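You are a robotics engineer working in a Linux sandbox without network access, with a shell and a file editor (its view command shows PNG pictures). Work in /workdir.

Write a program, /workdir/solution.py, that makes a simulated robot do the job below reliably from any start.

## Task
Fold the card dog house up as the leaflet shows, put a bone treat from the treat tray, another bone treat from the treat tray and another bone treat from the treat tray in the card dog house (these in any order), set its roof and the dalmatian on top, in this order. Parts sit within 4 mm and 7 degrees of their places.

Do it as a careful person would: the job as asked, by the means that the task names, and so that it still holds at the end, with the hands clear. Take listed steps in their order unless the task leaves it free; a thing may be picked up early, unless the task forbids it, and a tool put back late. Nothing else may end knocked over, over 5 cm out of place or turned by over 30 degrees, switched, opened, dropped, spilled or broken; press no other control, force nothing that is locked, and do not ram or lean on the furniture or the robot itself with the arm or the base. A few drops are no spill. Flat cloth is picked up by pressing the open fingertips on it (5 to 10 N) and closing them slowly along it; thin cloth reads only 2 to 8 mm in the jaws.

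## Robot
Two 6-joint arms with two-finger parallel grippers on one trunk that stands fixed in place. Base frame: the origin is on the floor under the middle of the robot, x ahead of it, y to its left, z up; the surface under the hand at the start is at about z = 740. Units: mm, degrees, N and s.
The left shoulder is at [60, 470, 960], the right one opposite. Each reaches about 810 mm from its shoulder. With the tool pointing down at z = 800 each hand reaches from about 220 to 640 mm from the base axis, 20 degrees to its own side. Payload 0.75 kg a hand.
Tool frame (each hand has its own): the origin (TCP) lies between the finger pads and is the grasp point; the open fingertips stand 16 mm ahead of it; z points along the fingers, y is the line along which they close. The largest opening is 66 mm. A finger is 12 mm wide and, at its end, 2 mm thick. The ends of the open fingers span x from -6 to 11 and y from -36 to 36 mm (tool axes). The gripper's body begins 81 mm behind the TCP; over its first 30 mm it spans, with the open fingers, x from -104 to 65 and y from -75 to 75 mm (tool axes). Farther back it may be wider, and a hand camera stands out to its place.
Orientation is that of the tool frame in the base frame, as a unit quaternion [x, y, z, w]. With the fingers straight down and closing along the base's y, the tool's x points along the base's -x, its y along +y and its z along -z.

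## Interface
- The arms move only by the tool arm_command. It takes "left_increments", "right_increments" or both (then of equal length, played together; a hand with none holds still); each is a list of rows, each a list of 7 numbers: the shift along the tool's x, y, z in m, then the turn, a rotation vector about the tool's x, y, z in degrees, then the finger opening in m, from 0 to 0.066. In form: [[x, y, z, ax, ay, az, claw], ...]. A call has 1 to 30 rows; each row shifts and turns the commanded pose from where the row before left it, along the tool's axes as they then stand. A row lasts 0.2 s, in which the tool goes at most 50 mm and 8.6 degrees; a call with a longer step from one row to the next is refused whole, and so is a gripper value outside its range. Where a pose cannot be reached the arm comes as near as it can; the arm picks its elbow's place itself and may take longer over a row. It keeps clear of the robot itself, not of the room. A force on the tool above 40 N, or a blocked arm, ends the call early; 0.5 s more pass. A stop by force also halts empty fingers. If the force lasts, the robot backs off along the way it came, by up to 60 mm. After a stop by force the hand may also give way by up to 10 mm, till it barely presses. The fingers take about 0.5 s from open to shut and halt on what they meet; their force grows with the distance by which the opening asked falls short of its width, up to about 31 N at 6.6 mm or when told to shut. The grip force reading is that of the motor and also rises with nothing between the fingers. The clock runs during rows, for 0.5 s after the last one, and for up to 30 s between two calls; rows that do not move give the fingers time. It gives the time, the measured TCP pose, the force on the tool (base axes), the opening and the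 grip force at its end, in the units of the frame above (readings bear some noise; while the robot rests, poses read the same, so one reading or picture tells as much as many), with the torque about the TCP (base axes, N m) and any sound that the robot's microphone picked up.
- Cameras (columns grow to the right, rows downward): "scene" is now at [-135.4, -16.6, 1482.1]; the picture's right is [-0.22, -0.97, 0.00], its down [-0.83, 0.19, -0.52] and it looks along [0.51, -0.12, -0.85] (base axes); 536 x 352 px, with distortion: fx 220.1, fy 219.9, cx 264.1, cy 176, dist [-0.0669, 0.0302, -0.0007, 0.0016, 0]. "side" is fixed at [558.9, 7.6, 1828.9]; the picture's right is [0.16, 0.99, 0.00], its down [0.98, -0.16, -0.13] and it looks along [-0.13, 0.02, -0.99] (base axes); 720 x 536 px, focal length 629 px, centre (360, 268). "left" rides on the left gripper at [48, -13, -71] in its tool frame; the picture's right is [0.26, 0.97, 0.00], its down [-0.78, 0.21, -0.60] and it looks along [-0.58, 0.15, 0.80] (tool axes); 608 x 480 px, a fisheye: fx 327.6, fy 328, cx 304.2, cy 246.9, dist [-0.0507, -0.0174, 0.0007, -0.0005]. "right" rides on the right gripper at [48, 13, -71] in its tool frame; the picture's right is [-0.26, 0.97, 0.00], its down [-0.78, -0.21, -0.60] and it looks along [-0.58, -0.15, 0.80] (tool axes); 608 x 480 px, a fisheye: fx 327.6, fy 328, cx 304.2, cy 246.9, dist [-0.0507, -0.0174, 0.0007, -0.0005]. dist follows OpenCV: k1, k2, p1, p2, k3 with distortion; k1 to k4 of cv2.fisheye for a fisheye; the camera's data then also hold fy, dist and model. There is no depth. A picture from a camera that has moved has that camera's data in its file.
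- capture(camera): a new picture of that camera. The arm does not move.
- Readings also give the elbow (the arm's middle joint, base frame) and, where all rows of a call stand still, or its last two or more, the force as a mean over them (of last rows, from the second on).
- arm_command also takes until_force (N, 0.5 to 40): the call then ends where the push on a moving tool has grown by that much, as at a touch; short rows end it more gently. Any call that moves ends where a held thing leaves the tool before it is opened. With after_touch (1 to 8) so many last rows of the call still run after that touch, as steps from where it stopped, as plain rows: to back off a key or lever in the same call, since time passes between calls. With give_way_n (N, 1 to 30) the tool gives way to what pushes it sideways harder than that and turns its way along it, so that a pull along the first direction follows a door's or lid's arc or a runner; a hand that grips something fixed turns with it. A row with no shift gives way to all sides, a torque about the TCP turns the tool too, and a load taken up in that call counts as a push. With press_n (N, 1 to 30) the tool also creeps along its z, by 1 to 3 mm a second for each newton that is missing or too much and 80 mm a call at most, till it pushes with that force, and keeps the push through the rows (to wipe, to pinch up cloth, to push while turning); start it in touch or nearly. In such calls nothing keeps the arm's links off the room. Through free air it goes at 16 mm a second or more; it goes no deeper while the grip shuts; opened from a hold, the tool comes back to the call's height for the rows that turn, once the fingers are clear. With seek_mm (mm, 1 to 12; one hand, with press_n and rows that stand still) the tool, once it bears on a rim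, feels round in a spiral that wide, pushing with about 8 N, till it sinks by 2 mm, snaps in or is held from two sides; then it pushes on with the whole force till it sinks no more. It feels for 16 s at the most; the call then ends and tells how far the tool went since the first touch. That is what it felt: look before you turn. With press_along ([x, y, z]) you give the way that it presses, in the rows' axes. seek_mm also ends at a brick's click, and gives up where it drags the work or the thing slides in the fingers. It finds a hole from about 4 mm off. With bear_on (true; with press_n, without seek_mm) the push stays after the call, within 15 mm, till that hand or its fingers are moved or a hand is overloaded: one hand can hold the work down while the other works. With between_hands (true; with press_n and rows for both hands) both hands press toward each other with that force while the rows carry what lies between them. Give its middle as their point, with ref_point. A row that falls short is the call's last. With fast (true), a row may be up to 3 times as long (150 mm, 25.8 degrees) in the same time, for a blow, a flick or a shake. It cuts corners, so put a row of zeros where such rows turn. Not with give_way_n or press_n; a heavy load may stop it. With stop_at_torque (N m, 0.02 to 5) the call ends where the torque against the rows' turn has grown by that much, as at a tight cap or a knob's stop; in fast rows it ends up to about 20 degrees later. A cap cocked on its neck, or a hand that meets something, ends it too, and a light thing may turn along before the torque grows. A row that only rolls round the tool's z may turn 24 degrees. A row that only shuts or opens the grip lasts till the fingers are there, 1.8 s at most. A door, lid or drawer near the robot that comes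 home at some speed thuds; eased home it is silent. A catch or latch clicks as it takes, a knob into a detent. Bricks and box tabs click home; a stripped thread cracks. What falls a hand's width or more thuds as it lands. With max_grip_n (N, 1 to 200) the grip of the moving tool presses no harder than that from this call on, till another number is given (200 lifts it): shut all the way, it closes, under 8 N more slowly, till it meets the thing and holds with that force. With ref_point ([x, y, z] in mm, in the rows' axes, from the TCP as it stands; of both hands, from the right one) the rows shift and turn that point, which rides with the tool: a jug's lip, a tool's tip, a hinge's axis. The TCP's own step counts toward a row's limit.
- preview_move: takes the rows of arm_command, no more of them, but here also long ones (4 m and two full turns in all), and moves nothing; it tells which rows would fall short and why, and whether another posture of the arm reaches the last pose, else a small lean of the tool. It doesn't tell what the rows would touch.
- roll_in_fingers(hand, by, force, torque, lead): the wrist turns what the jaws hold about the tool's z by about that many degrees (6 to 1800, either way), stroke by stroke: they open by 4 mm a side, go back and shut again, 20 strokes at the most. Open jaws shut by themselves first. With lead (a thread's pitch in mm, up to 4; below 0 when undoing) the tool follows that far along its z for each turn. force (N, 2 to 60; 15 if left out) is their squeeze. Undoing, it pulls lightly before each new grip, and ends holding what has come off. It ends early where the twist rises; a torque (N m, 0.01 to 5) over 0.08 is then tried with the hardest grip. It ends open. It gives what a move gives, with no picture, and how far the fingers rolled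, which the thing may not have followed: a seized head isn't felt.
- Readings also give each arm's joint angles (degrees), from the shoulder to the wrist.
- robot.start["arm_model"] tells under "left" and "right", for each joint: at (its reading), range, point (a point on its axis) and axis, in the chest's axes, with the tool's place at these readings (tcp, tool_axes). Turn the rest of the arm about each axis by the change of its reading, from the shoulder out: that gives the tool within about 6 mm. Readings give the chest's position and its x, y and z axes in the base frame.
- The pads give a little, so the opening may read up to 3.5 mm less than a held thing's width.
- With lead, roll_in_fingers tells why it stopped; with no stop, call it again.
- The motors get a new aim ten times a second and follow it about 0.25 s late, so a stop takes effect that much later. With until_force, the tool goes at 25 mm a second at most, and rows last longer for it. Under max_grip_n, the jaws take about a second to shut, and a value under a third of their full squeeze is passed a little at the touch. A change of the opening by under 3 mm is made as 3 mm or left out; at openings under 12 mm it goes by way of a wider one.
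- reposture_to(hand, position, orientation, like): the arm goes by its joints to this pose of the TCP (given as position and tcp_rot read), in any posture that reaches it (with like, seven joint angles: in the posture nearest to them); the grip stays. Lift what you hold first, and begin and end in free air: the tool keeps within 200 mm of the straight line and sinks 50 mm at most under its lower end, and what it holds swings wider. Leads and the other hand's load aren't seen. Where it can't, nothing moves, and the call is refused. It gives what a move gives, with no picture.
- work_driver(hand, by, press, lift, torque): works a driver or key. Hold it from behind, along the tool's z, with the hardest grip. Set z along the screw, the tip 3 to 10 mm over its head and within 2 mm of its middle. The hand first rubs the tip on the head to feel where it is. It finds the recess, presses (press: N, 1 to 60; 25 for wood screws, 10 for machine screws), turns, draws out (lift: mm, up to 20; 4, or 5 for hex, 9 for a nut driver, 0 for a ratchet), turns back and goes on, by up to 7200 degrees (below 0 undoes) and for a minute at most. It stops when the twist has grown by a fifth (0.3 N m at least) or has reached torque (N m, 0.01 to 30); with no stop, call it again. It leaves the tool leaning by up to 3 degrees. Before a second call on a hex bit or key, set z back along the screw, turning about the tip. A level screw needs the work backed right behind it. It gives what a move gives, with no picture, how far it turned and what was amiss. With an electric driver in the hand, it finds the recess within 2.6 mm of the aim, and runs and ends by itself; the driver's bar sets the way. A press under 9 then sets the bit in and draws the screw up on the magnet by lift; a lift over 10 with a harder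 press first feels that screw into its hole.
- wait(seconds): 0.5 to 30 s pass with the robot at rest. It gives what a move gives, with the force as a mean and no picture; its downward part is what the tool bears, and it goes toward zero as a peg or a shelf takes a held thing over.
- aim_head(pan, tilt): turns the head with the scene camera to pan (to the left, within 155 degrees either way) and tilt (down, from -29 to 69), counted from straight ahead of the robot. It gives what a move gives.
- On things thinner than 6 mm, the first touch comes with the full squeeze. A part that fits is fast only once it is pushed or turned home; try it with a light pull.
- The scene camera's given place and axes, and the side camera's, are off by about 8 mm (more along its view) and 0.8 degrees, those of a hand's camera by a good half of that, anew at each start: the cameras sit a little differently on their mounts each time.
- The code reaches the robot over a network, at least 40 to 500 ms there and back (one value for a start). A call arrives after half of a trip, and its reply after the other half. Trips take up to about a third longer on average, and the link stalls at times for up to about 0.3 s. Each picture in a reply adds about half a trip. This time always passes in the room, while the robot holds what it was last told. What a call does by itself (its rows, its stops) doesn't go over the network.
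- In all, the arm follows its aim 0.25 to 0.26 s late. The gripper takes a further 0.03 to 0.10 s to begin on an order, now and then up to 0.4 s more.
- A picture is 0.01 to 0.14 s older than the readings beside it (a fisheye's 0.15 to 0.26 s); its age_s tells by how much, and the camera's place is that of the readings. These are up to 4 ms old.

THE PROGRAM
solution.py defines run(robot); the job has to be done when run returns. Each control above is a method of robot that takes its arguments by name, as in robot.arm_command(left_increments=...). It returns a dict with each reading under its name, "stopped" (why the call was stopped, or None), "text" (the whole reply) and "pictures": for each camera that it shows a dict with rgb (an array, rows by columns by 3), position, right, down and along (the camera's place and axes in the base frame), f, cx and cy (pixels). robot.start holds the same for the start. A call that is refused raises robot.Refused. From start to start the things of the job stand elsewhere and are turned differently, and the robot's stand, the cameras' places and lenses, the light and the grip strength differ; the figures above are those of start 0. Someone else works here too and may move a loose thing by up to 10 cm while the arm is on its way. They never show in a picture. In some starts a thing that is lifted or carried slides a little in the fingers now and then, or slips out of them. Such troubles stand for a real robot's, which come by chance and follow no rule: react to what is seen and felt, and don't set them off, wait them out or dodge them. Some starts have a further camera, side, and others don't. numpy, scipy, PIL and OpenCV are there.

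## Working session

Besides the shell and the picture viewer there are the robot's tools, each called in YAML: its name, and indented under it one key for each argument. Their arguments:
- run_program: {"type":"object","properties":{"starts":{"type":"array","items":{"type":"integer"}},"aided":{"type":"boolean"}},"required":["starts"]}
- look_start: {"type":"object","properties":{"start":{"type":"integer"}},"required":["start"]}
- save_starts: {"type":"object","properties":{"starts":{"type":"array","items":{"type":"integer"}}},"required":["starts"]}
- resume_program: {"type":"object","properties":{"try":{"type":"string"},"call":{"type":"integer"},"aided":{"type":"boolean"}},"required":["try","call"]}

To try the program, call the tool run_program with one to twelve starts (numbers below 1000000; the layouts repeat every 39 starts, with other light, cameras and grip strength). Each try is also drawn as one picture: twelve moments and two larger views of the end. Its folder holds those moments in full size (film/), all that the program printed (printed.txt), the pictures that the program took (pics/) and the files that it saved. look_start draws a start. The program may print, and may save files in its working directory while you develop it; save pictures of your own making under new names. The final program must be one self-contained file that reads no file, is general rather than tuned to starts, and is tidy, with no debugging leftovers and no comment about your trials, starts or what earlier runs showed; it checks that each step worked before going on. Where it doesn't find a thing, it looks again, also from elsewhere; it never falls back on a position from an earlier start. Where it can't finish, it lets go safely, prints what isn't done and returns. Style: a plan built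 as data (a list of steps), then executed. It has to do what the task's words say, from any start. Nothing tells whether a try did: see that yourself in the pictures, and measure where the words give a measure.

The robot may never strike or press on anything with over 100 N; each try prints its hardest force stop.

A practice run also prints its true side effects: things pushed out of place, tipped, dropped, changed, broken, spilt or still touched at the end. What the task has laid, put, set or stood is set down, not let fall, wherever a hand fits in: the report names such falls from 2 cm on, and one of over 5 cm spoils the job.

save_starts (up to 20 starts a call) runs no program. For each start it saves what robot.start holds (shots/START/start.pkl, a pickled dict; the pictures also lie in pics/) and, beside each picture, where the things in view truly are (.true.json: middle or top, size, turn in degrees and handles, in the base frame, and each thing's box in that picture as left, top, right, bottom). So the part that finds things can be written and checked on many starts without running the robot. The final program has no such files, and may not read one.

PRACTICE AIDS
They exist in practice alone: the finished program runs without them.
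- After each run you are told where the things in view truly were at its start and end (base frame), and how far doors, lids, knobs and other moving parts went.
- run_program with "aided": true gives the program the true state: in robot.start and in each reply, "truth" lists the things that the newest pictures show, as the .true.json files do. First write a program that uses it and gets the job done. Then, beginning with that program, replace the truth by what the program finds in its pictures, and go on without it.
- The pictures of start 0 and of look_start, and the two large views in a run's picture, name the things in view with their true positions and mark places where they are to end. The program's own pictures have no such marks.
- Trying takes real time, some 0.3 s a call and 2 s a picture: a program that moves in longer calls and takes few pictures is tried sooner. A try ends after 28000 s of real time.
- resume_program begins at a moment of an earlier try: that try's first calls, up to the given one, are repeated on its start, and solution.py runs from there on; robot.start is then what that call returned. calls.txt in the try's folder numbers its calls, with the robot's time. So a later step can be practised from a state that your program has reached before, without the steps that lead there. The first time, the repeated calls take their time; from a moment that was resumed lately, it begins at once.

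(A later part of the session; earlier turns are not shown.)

```bash
cd /workdir && cat src/f_room.py src/g_parts.py src/h_bench.py
```

```text
# ---------------------------------------------------------------- keeping clear

STAND_FRONT, STAND_TOP = 180.0, 835.0


@functools.lru_cache(None)
def hand_shape(hand, opening):
    balls = [(52, -14 * SIDE[hand], -77, 13), (-82, 0, -112, 29), (-45, 0, -115, 18), (0, 0, -125, 34), (0, 0, -185, 38)]
    balls += [(x, y, -95, 16) for x in (-12, 8) for y in (-60, -36, -12, 12, 36, 60)]
    for s in ENDS:
        for depth in (8, 20, 35, 52, 72):
            r = 1.4 + 0.2 * depth
            balls += [(TIP[0] - 0.07 * depth + e * (3.4 + 0.08 * depth), s * (opening / 2 + 0.05 * depth + r),
                       TIP[2] - depth, r) for e in ENDS]
    return np.array(balls, float)


def hand_balls(hand, pose, opening):
    """The hand as balls: rows of x, y, z and radius."""
    balls = hand_shape(hand, round(opening))
    return np.c_[pose(balls[:, :3]), balls[:, 3]]


def lowest(hand, pose):
    balls = hand_balls(hand, pose, 66)
    return np.min(balls[:, 2] - balls[:, 3])


def gap_between(a, b):
    return np.min(np.linalg.norm(a[:, None, :3] - b[:, :3], axis=2) - a[:, None, 3] - b[:, 3])


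def gap_to_stand(balls):
    return np.min(np.hypot(np.maximum(balls[:, 0] - STAND_FRONT, 0), np.maximum(balls[:, 2] - STAND_TOP, 0)) - balls[:, 3])


def gap_to_box(balls, frame, half):
    outside = np.abs(frame.inv()(balls[:, :3])) - half
    return np.min(np.linalg.norm(np.maximum(outside, 0), axis=1) + np.minimum(outside.max(1), 0) - balls[:, 3])


def gap_to_panel(balls, frame, corners):
    local = frame.inv()(balls[:, :3])
    sides = unit(np.cross(np.roll(corners, -1, 0) - corners, UP))
    sides *= np.sign(np.sum(sides * (corners - corners.mean(0)), 1, keepdims=True))
    beside = np.maximum(np.sum((local[:, None] - corners) * sides, 2).max(1), 0)
    return np.min(np.hypot(beside, local[:, 2]) - balls[:, 3])


class Plan:
    """A map of the table seen from above, with the distance from each cell to the nearest other thing."""

    CELL = 4.0
    X, Y = np.arange(150, 800, CELL), np.arange(-700, 701, CELL)

    def __init__(self, camera, house):
        self.points = np.stack([*np.meshgrid(self.X, self.Y, indexing="ij"), np.full((len(self.X), len(self.Y)), TABLE)], -1)
        mat = camera.read("mat", self.points) > 0.5
        self.edge = np.percentile(self.X[mat[:, np.abs(self.Y) < 450].argmax(0)], 30)
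        cells = self.points.reshape(-1, 3)
        own = hidden_by_panels(camera.pose.p, cells - 2 * UP, placed_panels(house.belief)).reshape(mat.shape)
        self.own = cv2.dilate(own.astype(np.uint8), np.ones((7, 7), np.uint8)) > 0
        brightest = np.maximum(camera.read("red", self.points), camera.read("green", self.points))
        things = ~mat & ~self.own & (brightest > 70) & (self.points[..., 0] > self.edge + 16)
        self.things = cv2.morphologyEx(things.astype(np.uint8), cv2.MORPH_OPEN, np.ones((4, 4), np.uint8)) > 0
        self.distance = self.CELL * cv2.distanceTransform((~self.things).astype(np.uint8), cv2.DIST_L2, 5)

    def room(self, points):
        cells = (np.asarray(points, float)[..., :2] - (self.X[0], self.Y[0])) / self.CELL
        return sample(self.distance, np.clip(cells, 0, np.array(self.distance.shape) - 1)[..., ::-1])

    def gap(self, balls, height=115):
        """How far a hand keeps from the things on the table, taking all of them to be that high."""
        beside = self.room(balls[:, :3])
        return np.min(np.hypot(beside, np.maximum(balls[:, 2] - TABLE - height, 0)) - balls[:, 3])


def viewpoint(target, azimuth, lean, distance):
    """The pose whose camera sees a target between the open fingertips, from that azimuth and distance."""
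    R = rz(azimuth) @ ry(lean) @ aim(-UP, [1, 0, 0])
    return Frame(target - R @ (vec(48, 0, -71) + distance * vec(-sin(20), 0, cos(20))), R)


# ---------------------------------------------------------------- the loose parts

def blobs(camera, material, level, centre, reach, cell):
    """Patches of a material on a level: their poses (x along the patch), lengths and widths, the largest first."""
    axis = np.arange(-reach, reach + 1, cell)
    points = np.stack([*np.meshgrid(centre[0] + axis, centre[1] + axis), np.full((len(axis),) * 2, level)], -1)
    count, labels, stats, _ = cv2.connectedComponentsWithStats((camera.read(material, points) > 0.5).astype(np.uint8))
    found = []
    for label in 1 + np.argsort(-stats[1:count, cv2.CC_STAT_AREA]):
        patch = points[labels == label]
        if len(patch) * cell ** 2 > 300:
            spread, axes = np.linalg.eigh(np.cov(patch[:, :2].T))
            found.append((Frame(patch.mean(0), rz(atan2(axes[1, 1], axes[0, 1]))), *np.sqrt(12 * spread[::-1])))
    return found


class Part:
    """A thing that stands in the room or rides in a hand."""

    def __init__(self, belief):
        self.belief = belief
        self.put(Frame(), np.ones(6))

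    def put(self, pose, sigma):
        self.arm, self.base = None, pose
        self.belief.set(self.name, np.zeros(6), sigma)

    def pinched(self, arm, grip):
        """From now on the part lies flat between the fingers that were sent to this pose in its frame."""
        off = (self.pose @ grip).inv() @ arm.pose
        self.arm, self.base = arm, (grip @ Frame(off.p * (1, 0, 1), ry(rotvec(off.R)[1]))).inv()
        self.belief.set(self.name, np.zeros(6), [2, 0.3, 2, 0.5, 3, 0.5])

    def released(self):
        self.put(self.pose, [2, 2, 2, 2, 2, 2])

    def stray(self, reach, turn):
        """The spread of the pose after a slide in the fingers or a shift on the table."""
        return vec(reach / 2, 0, reach / 2, 0, turn / 2, 0) if self.arm else vec(reach / 2, reach / 2, 3, 3, 3, turn / 2)

    @property
    def blocks(self):
        return [self.name] + (self.arm.blocks if self.arm else [])

    @property
    def in_hand(self):
        return Frame().nudged(self.belief[self.name]) @ self.base

    @property
    def pose(self):
        return self.arm.pose @ self.in_hand if self.arm else self.base.nudged(self.belief[self.name])

    def hand_for(self, pose):
        return pose @ self.in_hand.inv()


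ROOF_SLOPE, ROOF_SPAN, ROOF_END = 33.9, 99.0, 60.7


def roof_edges():
    """Points on the rim of the roof's red faces: place, tangent, outward direction and the face's normal."""
    rows = []
    for s in ENDS:
        down, normal = vec(s * cos(ROOF_SLOPE), 0, -sin(ROOF_SLOPE)), vec(s * sin(ROOF_SLOPE), 0, cos(ROOF_SLOPE))
        along = vec(0, 1, 0)
        rows += [(ROOF_SPAN * down + y * along, along, down, normal) for y in np.linspace(-55, 55, 20)]
        rows += [(u * down + e * ROOF_END * along, down, e * along, normal) for e in ENDS for u in np.linspace(5, 92, 18)]
    return np.array(rows).transpose(1, 0, 2)


class Roof(Part):
    """Its origin is on the middle of the ridge, which runs along y."""

    name, spans = "roof", (16, 10, 6, 4, 3)
    corners = box_corners(80, 60, 0) - np.abs(box_corners(55, 0, 0))[:, ::-1]
    rim, tangent, out, normal = roof_edges()

    def facing(self, pose, eye):
        return np.sum(unit(pose.inv()(eye) - self.rim) * self.normal, 1) > 0.15

    def match(self, camera, span):
        pose = self.pose
        uv, n = camera.across(pose(self.rim), self.tangent @ pose.R.T, self.out @ pose.R.T)
        steps, lines = scan(uv, n, span)
        beyond = lines + 2.5 * n[:, None]
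        lit = np.maximum(sample(camera.layer("mat"), beyond), sample(camera.layer("red"), beyond) > 60)
        offset, strength = summit(-slope(camera.layer("warmth"), lines) * sample(camera.layer("roof"), lines - 3 * n[:, None]) * lit, steps)
        good = (strength > 7) & self.facing(pose, camera.pose.p) & camera.shows(pose(self.rim))
        return lambda: self.pose(self.rim[good]), (uv + n * offset[:, None])[good], n[good]

    def judge(self, camera, margin):
        def score(R, places):
            seen = self.facing(Frame(self.pose.p, R), camera.pose.p)
            inside, outside = ((self.rim + d * self.out)[seen] @ R.T + places for d in (-margin, margin))
            return (camera.read("roof", inside) * (1 - camera.read("roof", outside))).sum(1) / (seen.sum() + 1)
        return score

    def guess(self, camera, reach, turn):
        step = max(reach / 8, 3)
        return search(self.pose, self.judge(camera, step + 2), reach, step, np.arange(-turn, turn + 1, 5))[1]

    def borne_out(self, camera):
        inside, outside = (self.pose((self.rim + d * self.out)[self.facing(self.pose, camera.pose.p)]) for d in (-3, 3))
        red, beyond = camera.read("roof", inside), camera.read("roof", outside)
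        other = np.max([camera.read(name, inside) for name in ("mat", "card", "brown", "pale")], 0)
        return np.sum(red * (1 - beyond)) / (np.sum(np.maximum(red, other)) + 10)


def upright(points):
    return np.array([(x, 0, z) for x, z in points], float)


class Dog(Part):
    """A flat card in its x-z plane, with the head toward x; its origin is in its middle."""

    name, spans = "dog", (4, 3, 2)
    corners = box_corners(30, 0, 40)
    spots = upright([(-18.4, 9), (-12.4, 10.4), (-4.6, 9.2), (2.4, 11.4), (-24.4, 4.4), (-11.2, 4.4), (1.8, 4.4), (8.4, 6.8),
                     (-18, 1), (-4.8, 2.2), (8.6, 0.2), (14.2, 1.8), (-23.8, -2.8), (-9.6, -3), (-2.2, -3.4), (-16, -6.2),
                     (4.2, -5.6), (12.2, 39), (12.8, 26.4)])
    colours = {"pale": upright([*itertools.product(range(-22, 15, 7), (-12, -7, 0, 7)), *itertools.product((7, 18), (24, 31, 36))]),
               "mat": upright((x, -34) for x in range(-26, 27, 4)),
               "roof": upright([(9, 15), (12, 14), (14, 13), (14, 11), (17, 14), (19, 15)])}

    def face(self, camera, points):
        """The points on the face that the camera sees."""
        return points + vec(0, np.sign(self.pose.inv()(camera.pose.p)[1]) * CARD / 2, 0)

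    def match(self, camera, span):
        spots = self.face(camera, self.spots)
        steps = np.arange(-min(span, 4), min(span, 4) + 0.1, 0.25)
        pixels = camera.project(self.pose(spots))[:, None] + np.stack(np.meshgrid(steps, steps), -1).reshape(-1, 2)
        darkness = sample(camera.layer("spots"), pixels)
        seen = pixels[np.arange(len(spots)), darkness.argmax(1)]
        good = (darkness.max(1) > 0.12) & (np.abs(seen - pixels.mean(1)).max(1) < steps[-1])
        return lambda: self.pose(np.repeat(spots[good], 2, 0)), np.repeat(seen[good], 2, 0), np.tile(np.eye(2), (good.sum(), 1))

    def guess(self, camera, reach, turn):
        def by_colour(R, places):
            return sum(camera.read(name, points @ R.T + places).mean(1) for name, points in self.colours.items())

        def by_spots(R, places):
            return np.clip(camera.read("spots", self.spots @ R.T + places), -0.2, 0.3).mean(1) + by_colour(R, places) / 12
        pose = self.pose
        if reach > 10:
            pose = search(pose, by_colour, reach, 4, np.arange(-turn, turn + 1, 8))[1]
        axis = pose.R[:, 1] if self.arm else UP
        return search(pose, by_spots, 10, 1, np.arange(-min(turn, 15), min(turn, 15) + 1, 3), (0,), axis)[1]

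    def borne_out(self, camera):
        return np.mean(camera.read("spots", self.pose(self.face(camera, self.spots))) > 0.12)


# ---------------------------------------------------------------- the workbench

TRAVEL = TABLE + 145
DOWN = aim(-UP, [-1, 0, 0])
OTHER = {"left": "right", "right": "left"}
Load = collections.namedtuple("Load", "depth origin")    # how far it hangs below the fingers; where it was taken


class Bench(Body):
    """The robot with what it knows of the things on the table."""

    def __init__(self, robot):
        super().__init__(robot)
        self.belief.set("head", np.zeros(6), [7, 7, 10, 0.7, 0.7, 0.7])
        self.house, self.roof, self.dog = House(self.belief), Roof(self.belief), Dog(self.belief)
        self.plan, self.clear_height, self.loads = None, TRAVEL, {}

    def view(self, name):
        return View(self.picture(name), self.arms.get(name))

    def over(self, hand, pose):
        """The pose above a given one at which the hand travels, drawn in if that is out of reach."""
        height = self.clear_height + (self.loads[hand].depth if hand in self.loads else 0)
        pose = pose.shifted(max(height - lowest(hand, pose), 0) * UP)
        inward = unit((shoulder(hand) - pose.p) * (1, 1, 0))
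        return pose.shifted(1.1 * np.clip(self.arms[hand].joints_for(pose)[1] - REACH, 0, 60) * inward)

    def rise(self, *hands):
        arms = [arm for arm in map(self.arms.get, hands) if self.over(arm.hand, arm.target).p[2] > arm.target.p[2] + 5]
        if any(arm.push.any() for arm in arms):
            self.move(speed=5, **{arm.hand: Goal(arm.target.shifted(6 * UP)) for arm in arms})
        if arms:
            self.move(**{arm.hand: self.over(arm.hand, arm.target) for arm in arms})

    def travel(self, **goals):
        self.rise(*goals)
        self.swing(**{hand: Goal(self.over(hand, goal.pose), goal.opening) for hand, goal in goals.items()})

    def park(self, *hands):
        goals = {hand: Goal(Frame([250, 400 * SIDE[hand], 1010], DOWN)) for hand in hands}
        goals = {hand: goal for hand, goal in goals.items() if np.linalg.norm(goal.pose.p - self.arms[hand].target.p) > 25}
        if goals:
            self.travel(**goals)

    def let_go(self, hand, opening=36):
        arm = self.arms[hand]
        if arm.push.any():
            self.move(rest=1, **{hand: Goal(arm.target)})
        self.move(rest=2, **{hand: Goal(arm.target, opening)})
        self.loads.pop(hand, None)
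        self.rise(hand)

    def reachable(self, hand, poses):
        """The first of these poses that lies well inside the arm's range, or else the one that comes nearest."""
        return max(poses, key=lambda pose: min(self.arms[hand].margin(pose), 12))

    def relocate(self, view, reach, step, turns, lifts=(0,)):
        """Looks for the house around its last place; returns how well the picture bears out what was found."""
        _, guess = self.house.find(view.posed(self.belief), reach, step, turns, lifts)
        self.belief.loosen("house", [reach / 2, reach / 2, np.ptp(turns) / 4])
        fit(self.belief, view, self.house, (10, 6, 4, 3) if view.arm else (4, 3), guess)
        return self.house.borne_out(view.posed(self.belief))

    def survey(self):
        """Finds the house and maps the table with the head's camera."""
        self.park(*SIDE)
        for _ in range(2):
            view, before = self.view("scene"), self.belief.copy()
            for reach, turn in ((40, 18), (130, 48), (300, 90)):
                self.belief.adopt(before)
                if self.belief.sigma("house")[0] < 2 * reach and self.relocate(view, reach, 10, np.arange(-turn, turn + 1, 6)) > 0.6:
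                    self.plan = Plan(view.posed(self.belief), self.house)
                    return view.posed(self.belief)
            self.belief.adopt(before)
            self.take(self.robot.aim_head(pan=np.clip(self.house.place[1] / 12, -20, 20), tilt=58))
            self.belief.set("head", np.zeros(6), [7, 7, 10, 0.7, 0.7, 0.7])
        raise Stopped("the card house is not to be seen")

    def look(self, hand, unrest=1.0):
        """Refines the house's pose and the arm's error with a picture from the hand; returns the view."""
        view, place = self.view(hand), self.house.place
        self.belief.loosen("house", unrest * vec(2, 2, 1.2))
        self.belief.loosen("folds", unrest * 0.7 * (np.abs(self.belief["folds"]) > 5))
        before, doubt = self.belief.copy(), self.belief.sigma("house")[0] + self.belief.sigma(view.blocks[0])[0] * 10
        fit(self.belief, view, self.house)
        quality, direct = self.house.borne_out(view.posed(self.belief)), self.belief.copy()
        if quality < 0.75:
            self.belief.adopt(before)
            other = self.relocate(view, 42, 6, np.arange(-12, 13, 4), (-12, 0, 12))
            if other < quality + 0.1:
                self.belief.adopt(direct)
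            quality = max(quality, other)
        if quality < 0.45 or np.linalg.norm((self.house.place - place)[:2]) > 20 + 2 * doubt:
            self.belief.adopt(before)
            raise Stopped("the house is not where it was")
        return view

    def spot(self, view, part, reach=0, turn=0):
        """Refines a part's pose with a picture, searching around it if need be; says whether it was seen."""
        before, best = self.belief.copy(), (0.6, None)
        for wide in (False, True) if reach else (False,):
            guess = part.guess(view.posed(self.belief), reach, turn) if wide else None
            if wide:
                self.belief.loosen(part.name, part.stray(reach, turn))
            fit(self.belief, view, part, part.spans, guess)
            quality = part.borne_out(view.posed(self.belief))
            if quality > best[0]:
                best = (quality + 0.05, self.belief.copy())
            self.belief.adopt(before)
            if quality > 0.8:
                break
        if best[1]:
            self.belief.adopt(best[1])
        return bool(best[1])

    def approach(self, hand, frame, hover, near=None, tolerance=0.8):
        """Takes a hand down to goals in a frame that follows the house, looking on the way."""
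        self.travel(**{hand: hover.within(frame())})
        self.look(hand)
        self.move(free=True, **{hand: hover.within(frame())})
        if near:
            self.look(hand)
            if np.linalg.norm(near.pose.p - hover.pose.p) > 15:
                self.move(free=True, **{hand: near.within(frame())})
            self.settle(hand, near.within(frame()).pose, tolerance)
```

```bash
cd /workdir && cat src/i_shift.py src/j_fold.py
```

```text
# ---------------------------------------------------------------- moving the house about

MAT_FRICTION = 0.3
STAND_EDGE = 205.0


def ways_to(start, goal):
    """The ways from one place (x, y, yaw) to another: straight over, then round either way."""
    turn = wrap(goal[2] - start[2])
    for turn in [turn] if abs(turn) < 150 else [turn, turn - 360 * np.sign(turn)]:
        over = np.linspace(start, [*goal[:2], start[2]], int(np.linalg.norm(goal[:2] - start[:2]) / 15) + 2)
        yield np.vstack([over, np.linspace(over[-1], over[-1] + [0, 0, turn], int(abs(turn) / 9) + 2)[1:]])


def best_way(ways, holds, merit):
    """The hold that gets farthest along one of the ways; merit(hold, place) is below zero where it can't be kept."""
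    best = (0, None, None)
    for way in ways:
        for hold in holds:
            merits = list(itertools.takewhile(lambda m: m >= 0, (merit(hold, place) for place in way)))
            score = len(merits) / len(way) + 0.1 * min(merits) if len(merits) > 1 else 0
            if score > best[0]:
                best = (score, hold, way[:len(merits)])
    if best[1] is None:
        raise Stopped("the house is out of reach")
    return best[1:]


def steer(bench, goal, press=6):
    """Slides and turns the flat blank with the shut fingers of both hands pressed on it."""
    house = bench.house

    def fingertips(hold, place):
        azimuth, radius, leans = hold
        spoke = rz(azimuth + place[2] - house.place[2]) @ vec(radius, 0, 0)
        return {hand: touch(on_table(*place).p + SIDE[hand] * spoke + UP, rx(-SIDE[hand] * lean) @ DOWN, 0)
                for hand, lean in zip(SIDE, leans)}

    def merit(hold, place):
        poses = {hand: g.pose for hand, g in fingertips(hold, place).items()}
        margin = min(bench.arms[hand].margin(pose) for hand, pose in poses.items())
        if margin < 3 or min(pose.p[0] for pose in poses.values()) < max(STAND_EDGE + 30, bench.plan.edge + 5):
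            return -1
        balls = [hand_balls(hand, pose, 0) for hand, pose in poses.items()]
        apart = gap_between(*balls)
        clear = min(map(bench.plan.gap, balls))
        return -1 if apart < 22 else min(margin / 20, 1) / 4 + np.clip(clear / 50 + 0.5, 0, 1) - sum(hold[2]) / 1000 + 0.1

    holds = itertools.product(range(30, 151, 10), (98, 84), ((6, 4), (6, 20), (20, 4), (20, 20), (6, 32)))
    hold, way = best_way(ways_to(house.place, goal), list(holds), merit)
    bench.travel(**fingertips(hold, house.place))
    for hand in SIDE:
        bench.look(hand)
    way += np.linspace(house.place - way[0], np.zeros(3), len(way))
    stages = [fingertips(hold, place) for place in way]
    bench.move(free=True, **{hand: g.shifted(8 * UP) for hand, g in stages[0].items()})
    bench.move(speed=4, rest=1, **{hand: Goal(g.pose, 0, -press * UP) for hand, g in stages[0].items()})
    track = {hand: [Goal(b[hand].pose, 0, press * (MAT_FRICTION * unit(b[hand].pose.p - a[hand].pose.p) - UP))
                    for a, b in zip(stages, stages[1:])] for hand in SIDE}
    try:
        bench.move(speed=8, rest=2, **track)
        short = {hand: (goals[-1].pose(TIP) - bench.arms[hand].pose(TIP)) * (1, 1, 0) for hand, goals in track.items()}
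        if 5 < max(map(np.linalg.norm, short.values())) < 30:
            bench.move(speed=4, rest=2, **{hand: track[hand][-1].shifted(short[hand]) for hand in SIDE})
    finally:
        left, right = (arm.pose(TIP) for arm in bench.arms.values())
        yaw = way[0][2] + atan2(*(left - right)[1::-1]) - hold[0]
        house.put(on_table(*(left + right)[:2] / 2, yaw), [10, 10, 8])
    bench.move(rest=1, **{hand: Goal(Frame(arm.pose.p, arm.target.R).shifted(4 * UP)) for hand, arm in bench.arms.items()})


def carry(bench, goal):
    """Slides and turns the house, holding it by the peak of a standing gable."""
    house = bench.house

    def grip(hold):
        _, end, flip, lean = hold
        axes = aim([sin(lean), -end * cos(lean), 0], [flip, 0, 0])
        return house.pose.inv() @ house.panel("gable", end) @ Frame(vec(0, end * (GABLE_APEX - 14), 0), axes)

    def merit(hold, place):
        margin = bench.arms[hold[0]].margin(on_table(*place) @ grips[hold])
        return -1 if margin < 4 else min(margin / 20, 1) / 2 + 0.5 - abs(hold[3]) / 50

    standing = [end for end in ENDS if house.fold("gable", end) > 60]
    grips = {hold: grip(hold) for hold in itertools.product(SIDE, standing, ENDS, (0, -20, 20))}
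    hold, way = best_way(ways_to(house.place, goal), list(grips), merit)
    hand, arm = hold[0], bench.arms[hold[0]]
    bench.park(OTHER[hand])
    bench.travel(**{hand: Goal(house.pose @ grips[hold], 40)})
    bench.look(hand)
    way += np.linspace(house.place - way[0], np.zeros(3), len(way))
    held = grip(hold)
    bench.move(free=True, **{hand: house.pose @ held})
    bench.move(rest=2, **{hand: Goal(arm.target, 0)})
    poses = [(on_table(*place) @ held).shifted(3 * UP) for place in way]
    try:
        bench.move(speed=15, rest=1, **{hand: poses + [poses[-1].shifted(-3 * UP)]})
    finally:
        house.put(arm.pose @ held.inv(), [6, 6, 4])
    bench.let_go(hand, 40)


def bring(bench, choose, tolerance=(14, 14, 5)):
    """Takes the house to the place (x, y, yaw) that choose() names after each survey."""
    for _ in range(7):
        bench.survey()
        goal = choose()
        miss = goal - bench.house.place
        if np.all(np.abs([*miss[:2], wrap(miss[2])]) < tolerance):
            return
        (carry if max(bench.house.fold("gable", end) for end in ENDS) > 60 else steer)(bench, goal)
    raise Stopped("the house can't be brought into place")


# ---------------------------------------------------------------- folding
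# The left hand folds while the right one holds the card. Goals are given in a flap's frame:
# the house's frame turned so that its y points out along that flap, toward the left hand.

FLAP_TURN = {("gable", 1): 0, ("gable", -1): 180, ("outer", 1): -90, ("outer", -1): 90}
FLAP_YAW = {"gable": 10, "outer": 0}
SWEEP = 186.0
GABLE_NIP, WALL_NIP = 6.0, 3.0
WALL_CHAIN = ("outer", "top", "inner")


def leaning(lean, yaw=0):
    return rz(yaw) @ rx(-lean) @ DOWN


HOLD_POINT = vec(-112, -18, 1)
FLAT_HOLDS = [touch(HOLD_POINT, rx(aside) @ ry(-back) @ rz(yaw) @ DOWN, 10)
              for yaw, back, aside in ((-30, 20, 0), (-30, 10, 0), (-60, 10, 10), (-90, 0, 10))]


def gable_hold(x):
    return Goal(Frame([x, -38, 68], aim([0, sin(30), -cos(30)], [0, 1, 0])), 36)


def gable_stroke(angle, radius=None, out=0, up=0, nip=0, down=0):
    """The outer fingertip on the gable's sloping edge, and later behind its face, with the gable at this angle."""
    def at(angles, values):
        return np.interp(angle, angles, values)
    radius, yaw = radius or at([40, 75], [96.4, 84]), at([0, 40, 90], [-34, -28, 0])
    point = vec(at([60, 100], [10, 0]), GABLE_HINGE + radius * cos(angle) + at([40, 90], [0, 1]) * sin(angle),
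                radius * sin(angle) + at([30, 90], [-1, 1]) * abs(cos(angle)))
    push = nip * unit(HOLD_POINT - point) - down * UP
    return touch(point + out * rz(yaw)[:, 1] + up * UP, leaning(at([0, 30, 70], [5, 18, 36]), yaw), at([100, 135], [50, 24]), 1, push)


def ear_stroke(end, angle):
    """The shut fingers behind the ear of the gable at this end of the flap's x, with the ear at this angle."""
    point = vec(end * GABLE_HINGE, EAR_HINGE - 7, 22) + rz(end * angle) @ vec(12 * end, 36, 0)
    return touch(point, aim([0, -sin(25), -cos(25)], [0, -1, 0]), 0)


def wall_stroke(y, z, lean, opening=60, finger=1, nip=0, down=0):
    return touch([0, y, z], leaning(lean), opening, finger, [0, -nip, -down])


def inner_face(outer, bend, depth):
    """A point (y, z) just off the inner wall's back, this far from its hinge."""
    def along(angle):
        return vec(cos(angle), sin(angle))
    return (vec(WALL_HINGE, 0) + (TOP_HINGE - WALL_HINGE) * along(outer) + (INNER_HINGE - TOP_HINGE) * along(outer + bend / 2)
            + depth * along(outer + bend) + 2 * along(outer + bend - 90))


def wall_pinch(z, opening):
    return wall_stroke(WALL_HINGE + 1.5, z, 0, opening)


FOLDING_POSES = ([("gable", "right", FLAT_HOLDS[1])] + [("gable", "left", gable_stroke(a)) for a in (0, 90, 158)]
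                 + [("outer", "right", gable_hold(GABLE_HINGE)), ("outer", "left", wall_pinch(5, 36))]
                 + [("outer", "left", wall_stroke(y, z, lean)) for y, z, lean in ((WALL_END, 0, 5), (150, 45, 40))]
                 + [("outer", "left", ear_stroke(end, a)) for end in ENDS for a in (-30, 150)])


def best_spot(bench, radius, yaws, poses):
    """The place with free room of this radius around it where the hands reach these poses in the house's frame."""
    spots = np.stack(np.meshgrid(np.arange(320, 481, 8.0), np.arange(-120, 201, 8.0)), -1).reshape(-1, 2)
    spots = np.vstack([bench.house.place[:2], spots])
    merits = (np.minimum(bench.plan.room(spots) - radius, 14) + np.minimum(spots[:, 0] - bench.plan.edge - 0.62 * radius, 0) / 2
              - np.linalg.norm(spots - (390, 15), axis=1) / 25 - np.linalg.norm(spots - spots[0], axis=1) / 15)
    best = (-np.inf, None)
    for k in np.argsort(-merits):
        if merits[k] < best[0]:
            break
        margin = min(bench.arms[hand].margin(on_table(*spots[k], yaws[kind]) @ goal.pose) for kind, hand, goal in poses)
        best = max(best, (merits[k] + 6 * min(margin - 4, 0), k))
    return spots[best[1]]


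def present(bench, flap):
    """Turns a flap toward the left hand; returns the function that gives the flap's frame."""
    bring(bench, lambda: np.r_[best_spot(bench, SWEEP, FLAP_YAW, FOLDING_POSES), FLAP_YAW[flap[0]] - FLAP_TURN[flap]])
    return lambda: bench.house.pose @ Frame(R=rz(FLAP_TURN[flap]))


def stroke(bench, frame, goals, **pace):
    """Moves the left hand while the right one leans against its push."""
    holder, goals = bench.arms["right"], [goal.within(frame) for goal in goals]
    holding = [Goal(holder.target, None, holder.push[2] * UP - 0.5 * goal.push * (1, 1, 0)) for goal in goals]
    bench.move(left=goals, right=holding, **pace)


def inspect(bench, frame, goal, hinges, choices):
    """Measures some folds with a picture from the left hand."""
    house = bench.house
    bench.travel(left=goal.within(frame()))
    view = bench.view("left")
    house.measure(view.posed(bench.belief), hinges, choices)
    house.set_folds({hinge: house.fold(*hinge) for hinge in hinges}, 10)
    bench.belief.loosen("house", [5, 5, 3])
    fit(bench.belief, view, house)
    house.measure(view.posed(bench.belief), hinges, choices)
    if house.borne_out(view.posed(bench.belief)) < 0.6:
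        bench.relocate(view, 42, 6, np.arange(-16, 17, 4))
        house.measure(view.posed(bench.belief), hinges, choices)
    return [house.fold(*hinge) for hinge in hinges]


def hold_flat(bench, frame):
    margins = [min(bench.arms["right"].margin(frame() @ hold.pose), 8) for hold in FLAT_HOLDS]
    hold = FLAT_HOLDS[np.argmax(margins)]
    bench.approach("right", frame, hold.shifted(16 * UP), hold.shifted(5 * UP), 1.5)
    bench.move(rest=1, right=Goal(hold.pose, None, -12 * UP).within(frame()))


def lift_gable(bench, frame, hinge):
    """Lifts a flat gable by its edge until the fingertip is behind it."""
    for _ in range(6):
        bench.approach("left", frame, gable_stroke(0, out=7, up=16), gable_stroke(0, out=4, up=6))
        bench.move(speed=2, rest=1, left=gable_stroke(0, out=3, up=-0.5, down=3).within(frame()))
        way = [gable_stroke(a, nip=GABLE_NIP * np.interp(a, [25, 55], [1, 0])) for a in (0.6, 1.2, 1.8, 2.4, 3, *range(6, 61, 6))]
        stroke(bench, frame(), [gable_stroke(0, nip=GABLE_NIP, down=2)] * 3 + way, speed=3.5)
        bench.house.measure(bench.view("left").posed(bench.belief), [hinge], np.arange(0, 80, 2))
        if bench.house.fold(*hinge) > 45:
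            return
    raise Stopped("the gable doesn't come up")


def raise_gable(bench, end):
    """Bends a gable over so far that it springs back to upright."""
    house, hinge, bend = bench.house, ("gable", end), 153
    frame = present(bench, hinge)
    hold_flat(bench, frame)
    for _ in range(5):
        first = house.fold(*hinge) - 14
        if first < 10:
            lift_gable(bench, frame, hinge)
            first = 60
        else:
            bench.approach("left", frame, gable_stroke(first, 130))
            bench.move(speed=15, left=gable_stroke(first, 88).within(frame()))
        over = [gable_stroke(a, np.interp(a, [40, 75], [88, 84])).within(frame()) for a in np.linspace(first, bend, 14)]
        bench.move(speed=7, left=over[1:])
        bench.wait(14)
        back = [gable_stroke(a) for a in np.linspace(bend, 74, 8)] + [gable_stroke(74, 125)]
        bench.move(speed=9, left=[goal.within(frame()) for goal in back])
        angle, = inspect(bench, frame, touch([30, 85, 190], leaning(8), 66), [hinge], np.arange(0, 125, 1.5))
        house.set_folds({("ear", sx, end): -13 * min(angle / 90, 1) ** 3 for sx in ENDS}, 6)
        if angle > 83:
            return bench.rise("right")
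        if angle > 65:
            bend = min(bend + (90 - angle) * 1.3, 166)
    raise Stopped("the gable doesn't stay up")


def hold_gable(bench, frame, end):
    goal = gable_hold(end * GABLE_HINGE)
    bench.approach("right", frame, goal.shifted(35 * UP), goal, 1.2)
    pose = bench.arms["right"].target
    bench.move(rest=2, right=Goal(pose, 0))
    bench.move(rest=1, right=Goal(pose, 0, -10 * UP))


def fold_ear(bench, frame, side, end):
    """Bends one ear in so far that it springs back to square, while the right hand holds its gable."""
    hinge, bend = ("ear", side, -side * end), 145
    for _ in range(4):
        if bench.house.fold(*hinge) > 72:
            return
        hold_gable(bench, frame, end)
        first = bench.house.fold(*hinge) - 20
        bench.approach("left", frame, ear_stroke(end, first))
        bench.move(speed=5, left=[ear_stroke(end, a).within(frame()) for a in np.linspace(first, bend, 18)])
        bench.wait(10)
        bench.move(speed=7, left=[ear_stroke(end, a).within(frame()) for a in np.linspace(bend, 62, 9)])
        bench.rise("left")
        bench.let_go("right")
        overview = touch([0, 95, 150], aim([0, -sin(10), -cos(10)], [0, -1, 0]), 66)
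        angle, = inspect(bench, frame, overview, [hinge], np.arange(-20, 140, 2))
        if angle > 55:
            bend = min(bend + 85 - angle, 162)
    if bench.house.fold(*hinge) <= 72:
        raise Stopped("an ear doesn't stay in")


def fold_ears(bench, side):
    frame = present(bench, ("outer", side))
    for end in (1, -1):
        fold_ear(bench, frame, side, end)


def lift_wall(bench, frame, side):
    """Lifts a wall by the edge of its inner panel until the outer fingertip is under it."""
    house, hinges, length = bench.house, [(part, side) for part in WALL_CHAIN], WALL_END - INNER_HINGE
    states = [(outer, 0.6 * bend, 0.4 * bend) for outer in (0, 3, 6, *range(10, 91, 5)) for bend in (0, 12, 25, 45)]
    for _ in range(6):
        bench.approach("left", frame, wall_stroke(WALL_END + 7, 14, 5), wall_stroke(WALL_END + 3.5, 5, 5))
        bench.move(speed=2, rest=1, left=wall_stroke(WALL_END + 2.5, -1.5, 5, down=3).within(frame()))
        way = [wall_stroke(WALL_END, -1, 5, nip=WALL_NIP, down=1)] * 2 + [wall_stroke(WALL_END - 0.5, z, 5, nip=WALL_NIP) for z in (0, 1, 2)]
        way += [wall_stroke(INNER_HINGE + (length - 0.8) * cos(a), length * sin(a), np.interp(a, [0, 40], [5, 25]),
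                            nip=WALL_NIP * np.interp(a, [15, 40], [1, 0.2])) for a in np.linspace(4, 45, 9)]
        way += [wall_stroke(*inner_face(*state), lean) for *state, lean in ((8, 50, 45, 32), (20, 50, 38, 38), (32, 50, 33, 40), (44, 52, 31, 40))]
        stroke(bench, frame(), way, speed=5)
        house.measure(bench.view("left").posed(bench.belief), hinges, states)
        if house.fold("outer", side) > 30:
            return
        bench.rise("left")
    raise Stopped("the wall doesn't come up")


def squeeze(bench, goals, **pace):
    """Moves the left hand on through goals even where the card gives way between its fingers."""
    for goal in goals:
        try:
            bench.move(left=goal, **pace)
        except Stopped as stop:
            if "left the tool" not in str(stop):
                raise
            bench.move(left=goal[-1], **pace)


def roll_wall(bench, frame):
    """Stands the lifted wall up, rolls its inner panel over the ears and pinches it shut at the foot."""
    y, z = inner_face(90, 70, 18)
    way = [wall_stroke(*inner_face(*state), 40) for state in ((58, 45, 30), (72, 42, 29), (82, 44, 27), (88, 52, 24), (90, 62, 21))]
    way += [wall_stroke(y, z, 40, opening) for opening in np.linspace(60, 14, 10)]
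    way += [wall_stroke(y, z, lean, 14) for lean in np.linspace(36, 0, 10)]
    way += [wall_stroke(y - 14, z, 0, opening, -1) for opening in np.linspace(14, 54, 11)]
    way += [wall_stroke(y - 12, 39, 0, opening, -1) for opening in np.linspace(54, 37, 6)]
    way += [wall_pinch(20, 36), wall_pinch(4, 36)]
    bench.move(speed=4.5, rest=1, left=[goal.within(frame) for goal in way])
    closing = [[Goal(wall_pinch(4, max(opening, 7)).pose, opening).within(frame) for opening in part] for part in ((32, 28, 24, 20, 16, 12, 8), (0,))]
    squeeze(bench, closing, speed=3, rest=3)


def seat_wall(bench, frame):
    """Presses on the wall's top, over its two tabs."""
    press = touch([0, 66.5, 53], aim(-UP, [0, -1, 0]), 50)
    bench.approach("left", frame, press.shifted(19 * UP), press.shifted(6 * UP))
    bench.move(speed=2, rest=4, left=[Goal(press.pose, None, -force * UP).within(frame()) for force in (3, 9)])
    bench.rise("left")


def fold_wall(bench, side):
    """Raises a wall, rolls it over the ears and clicks its tabs into the base."""
    frame = present(bench, ("outer", side))
    hold_gable(bench, frame, -1)
    lift_wall(bench, frame, side)
    clicks = bench.clicks
    roll_wall(bench, frame())
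    bench.let_go("left", 24)
    bench.house.set_folds({(part, side): 90 for part in WALL_CHAIN}, 1.5)
    bench.house.set_folds({("ear", side, end): 90 for end in ENDS}, 0.5)
    seat_wall(bench, frame)
    bench.let_go("right")
    if bench.clicks - clicks < 2:
        raise Stopped("the wall's tabs didn't click")
```

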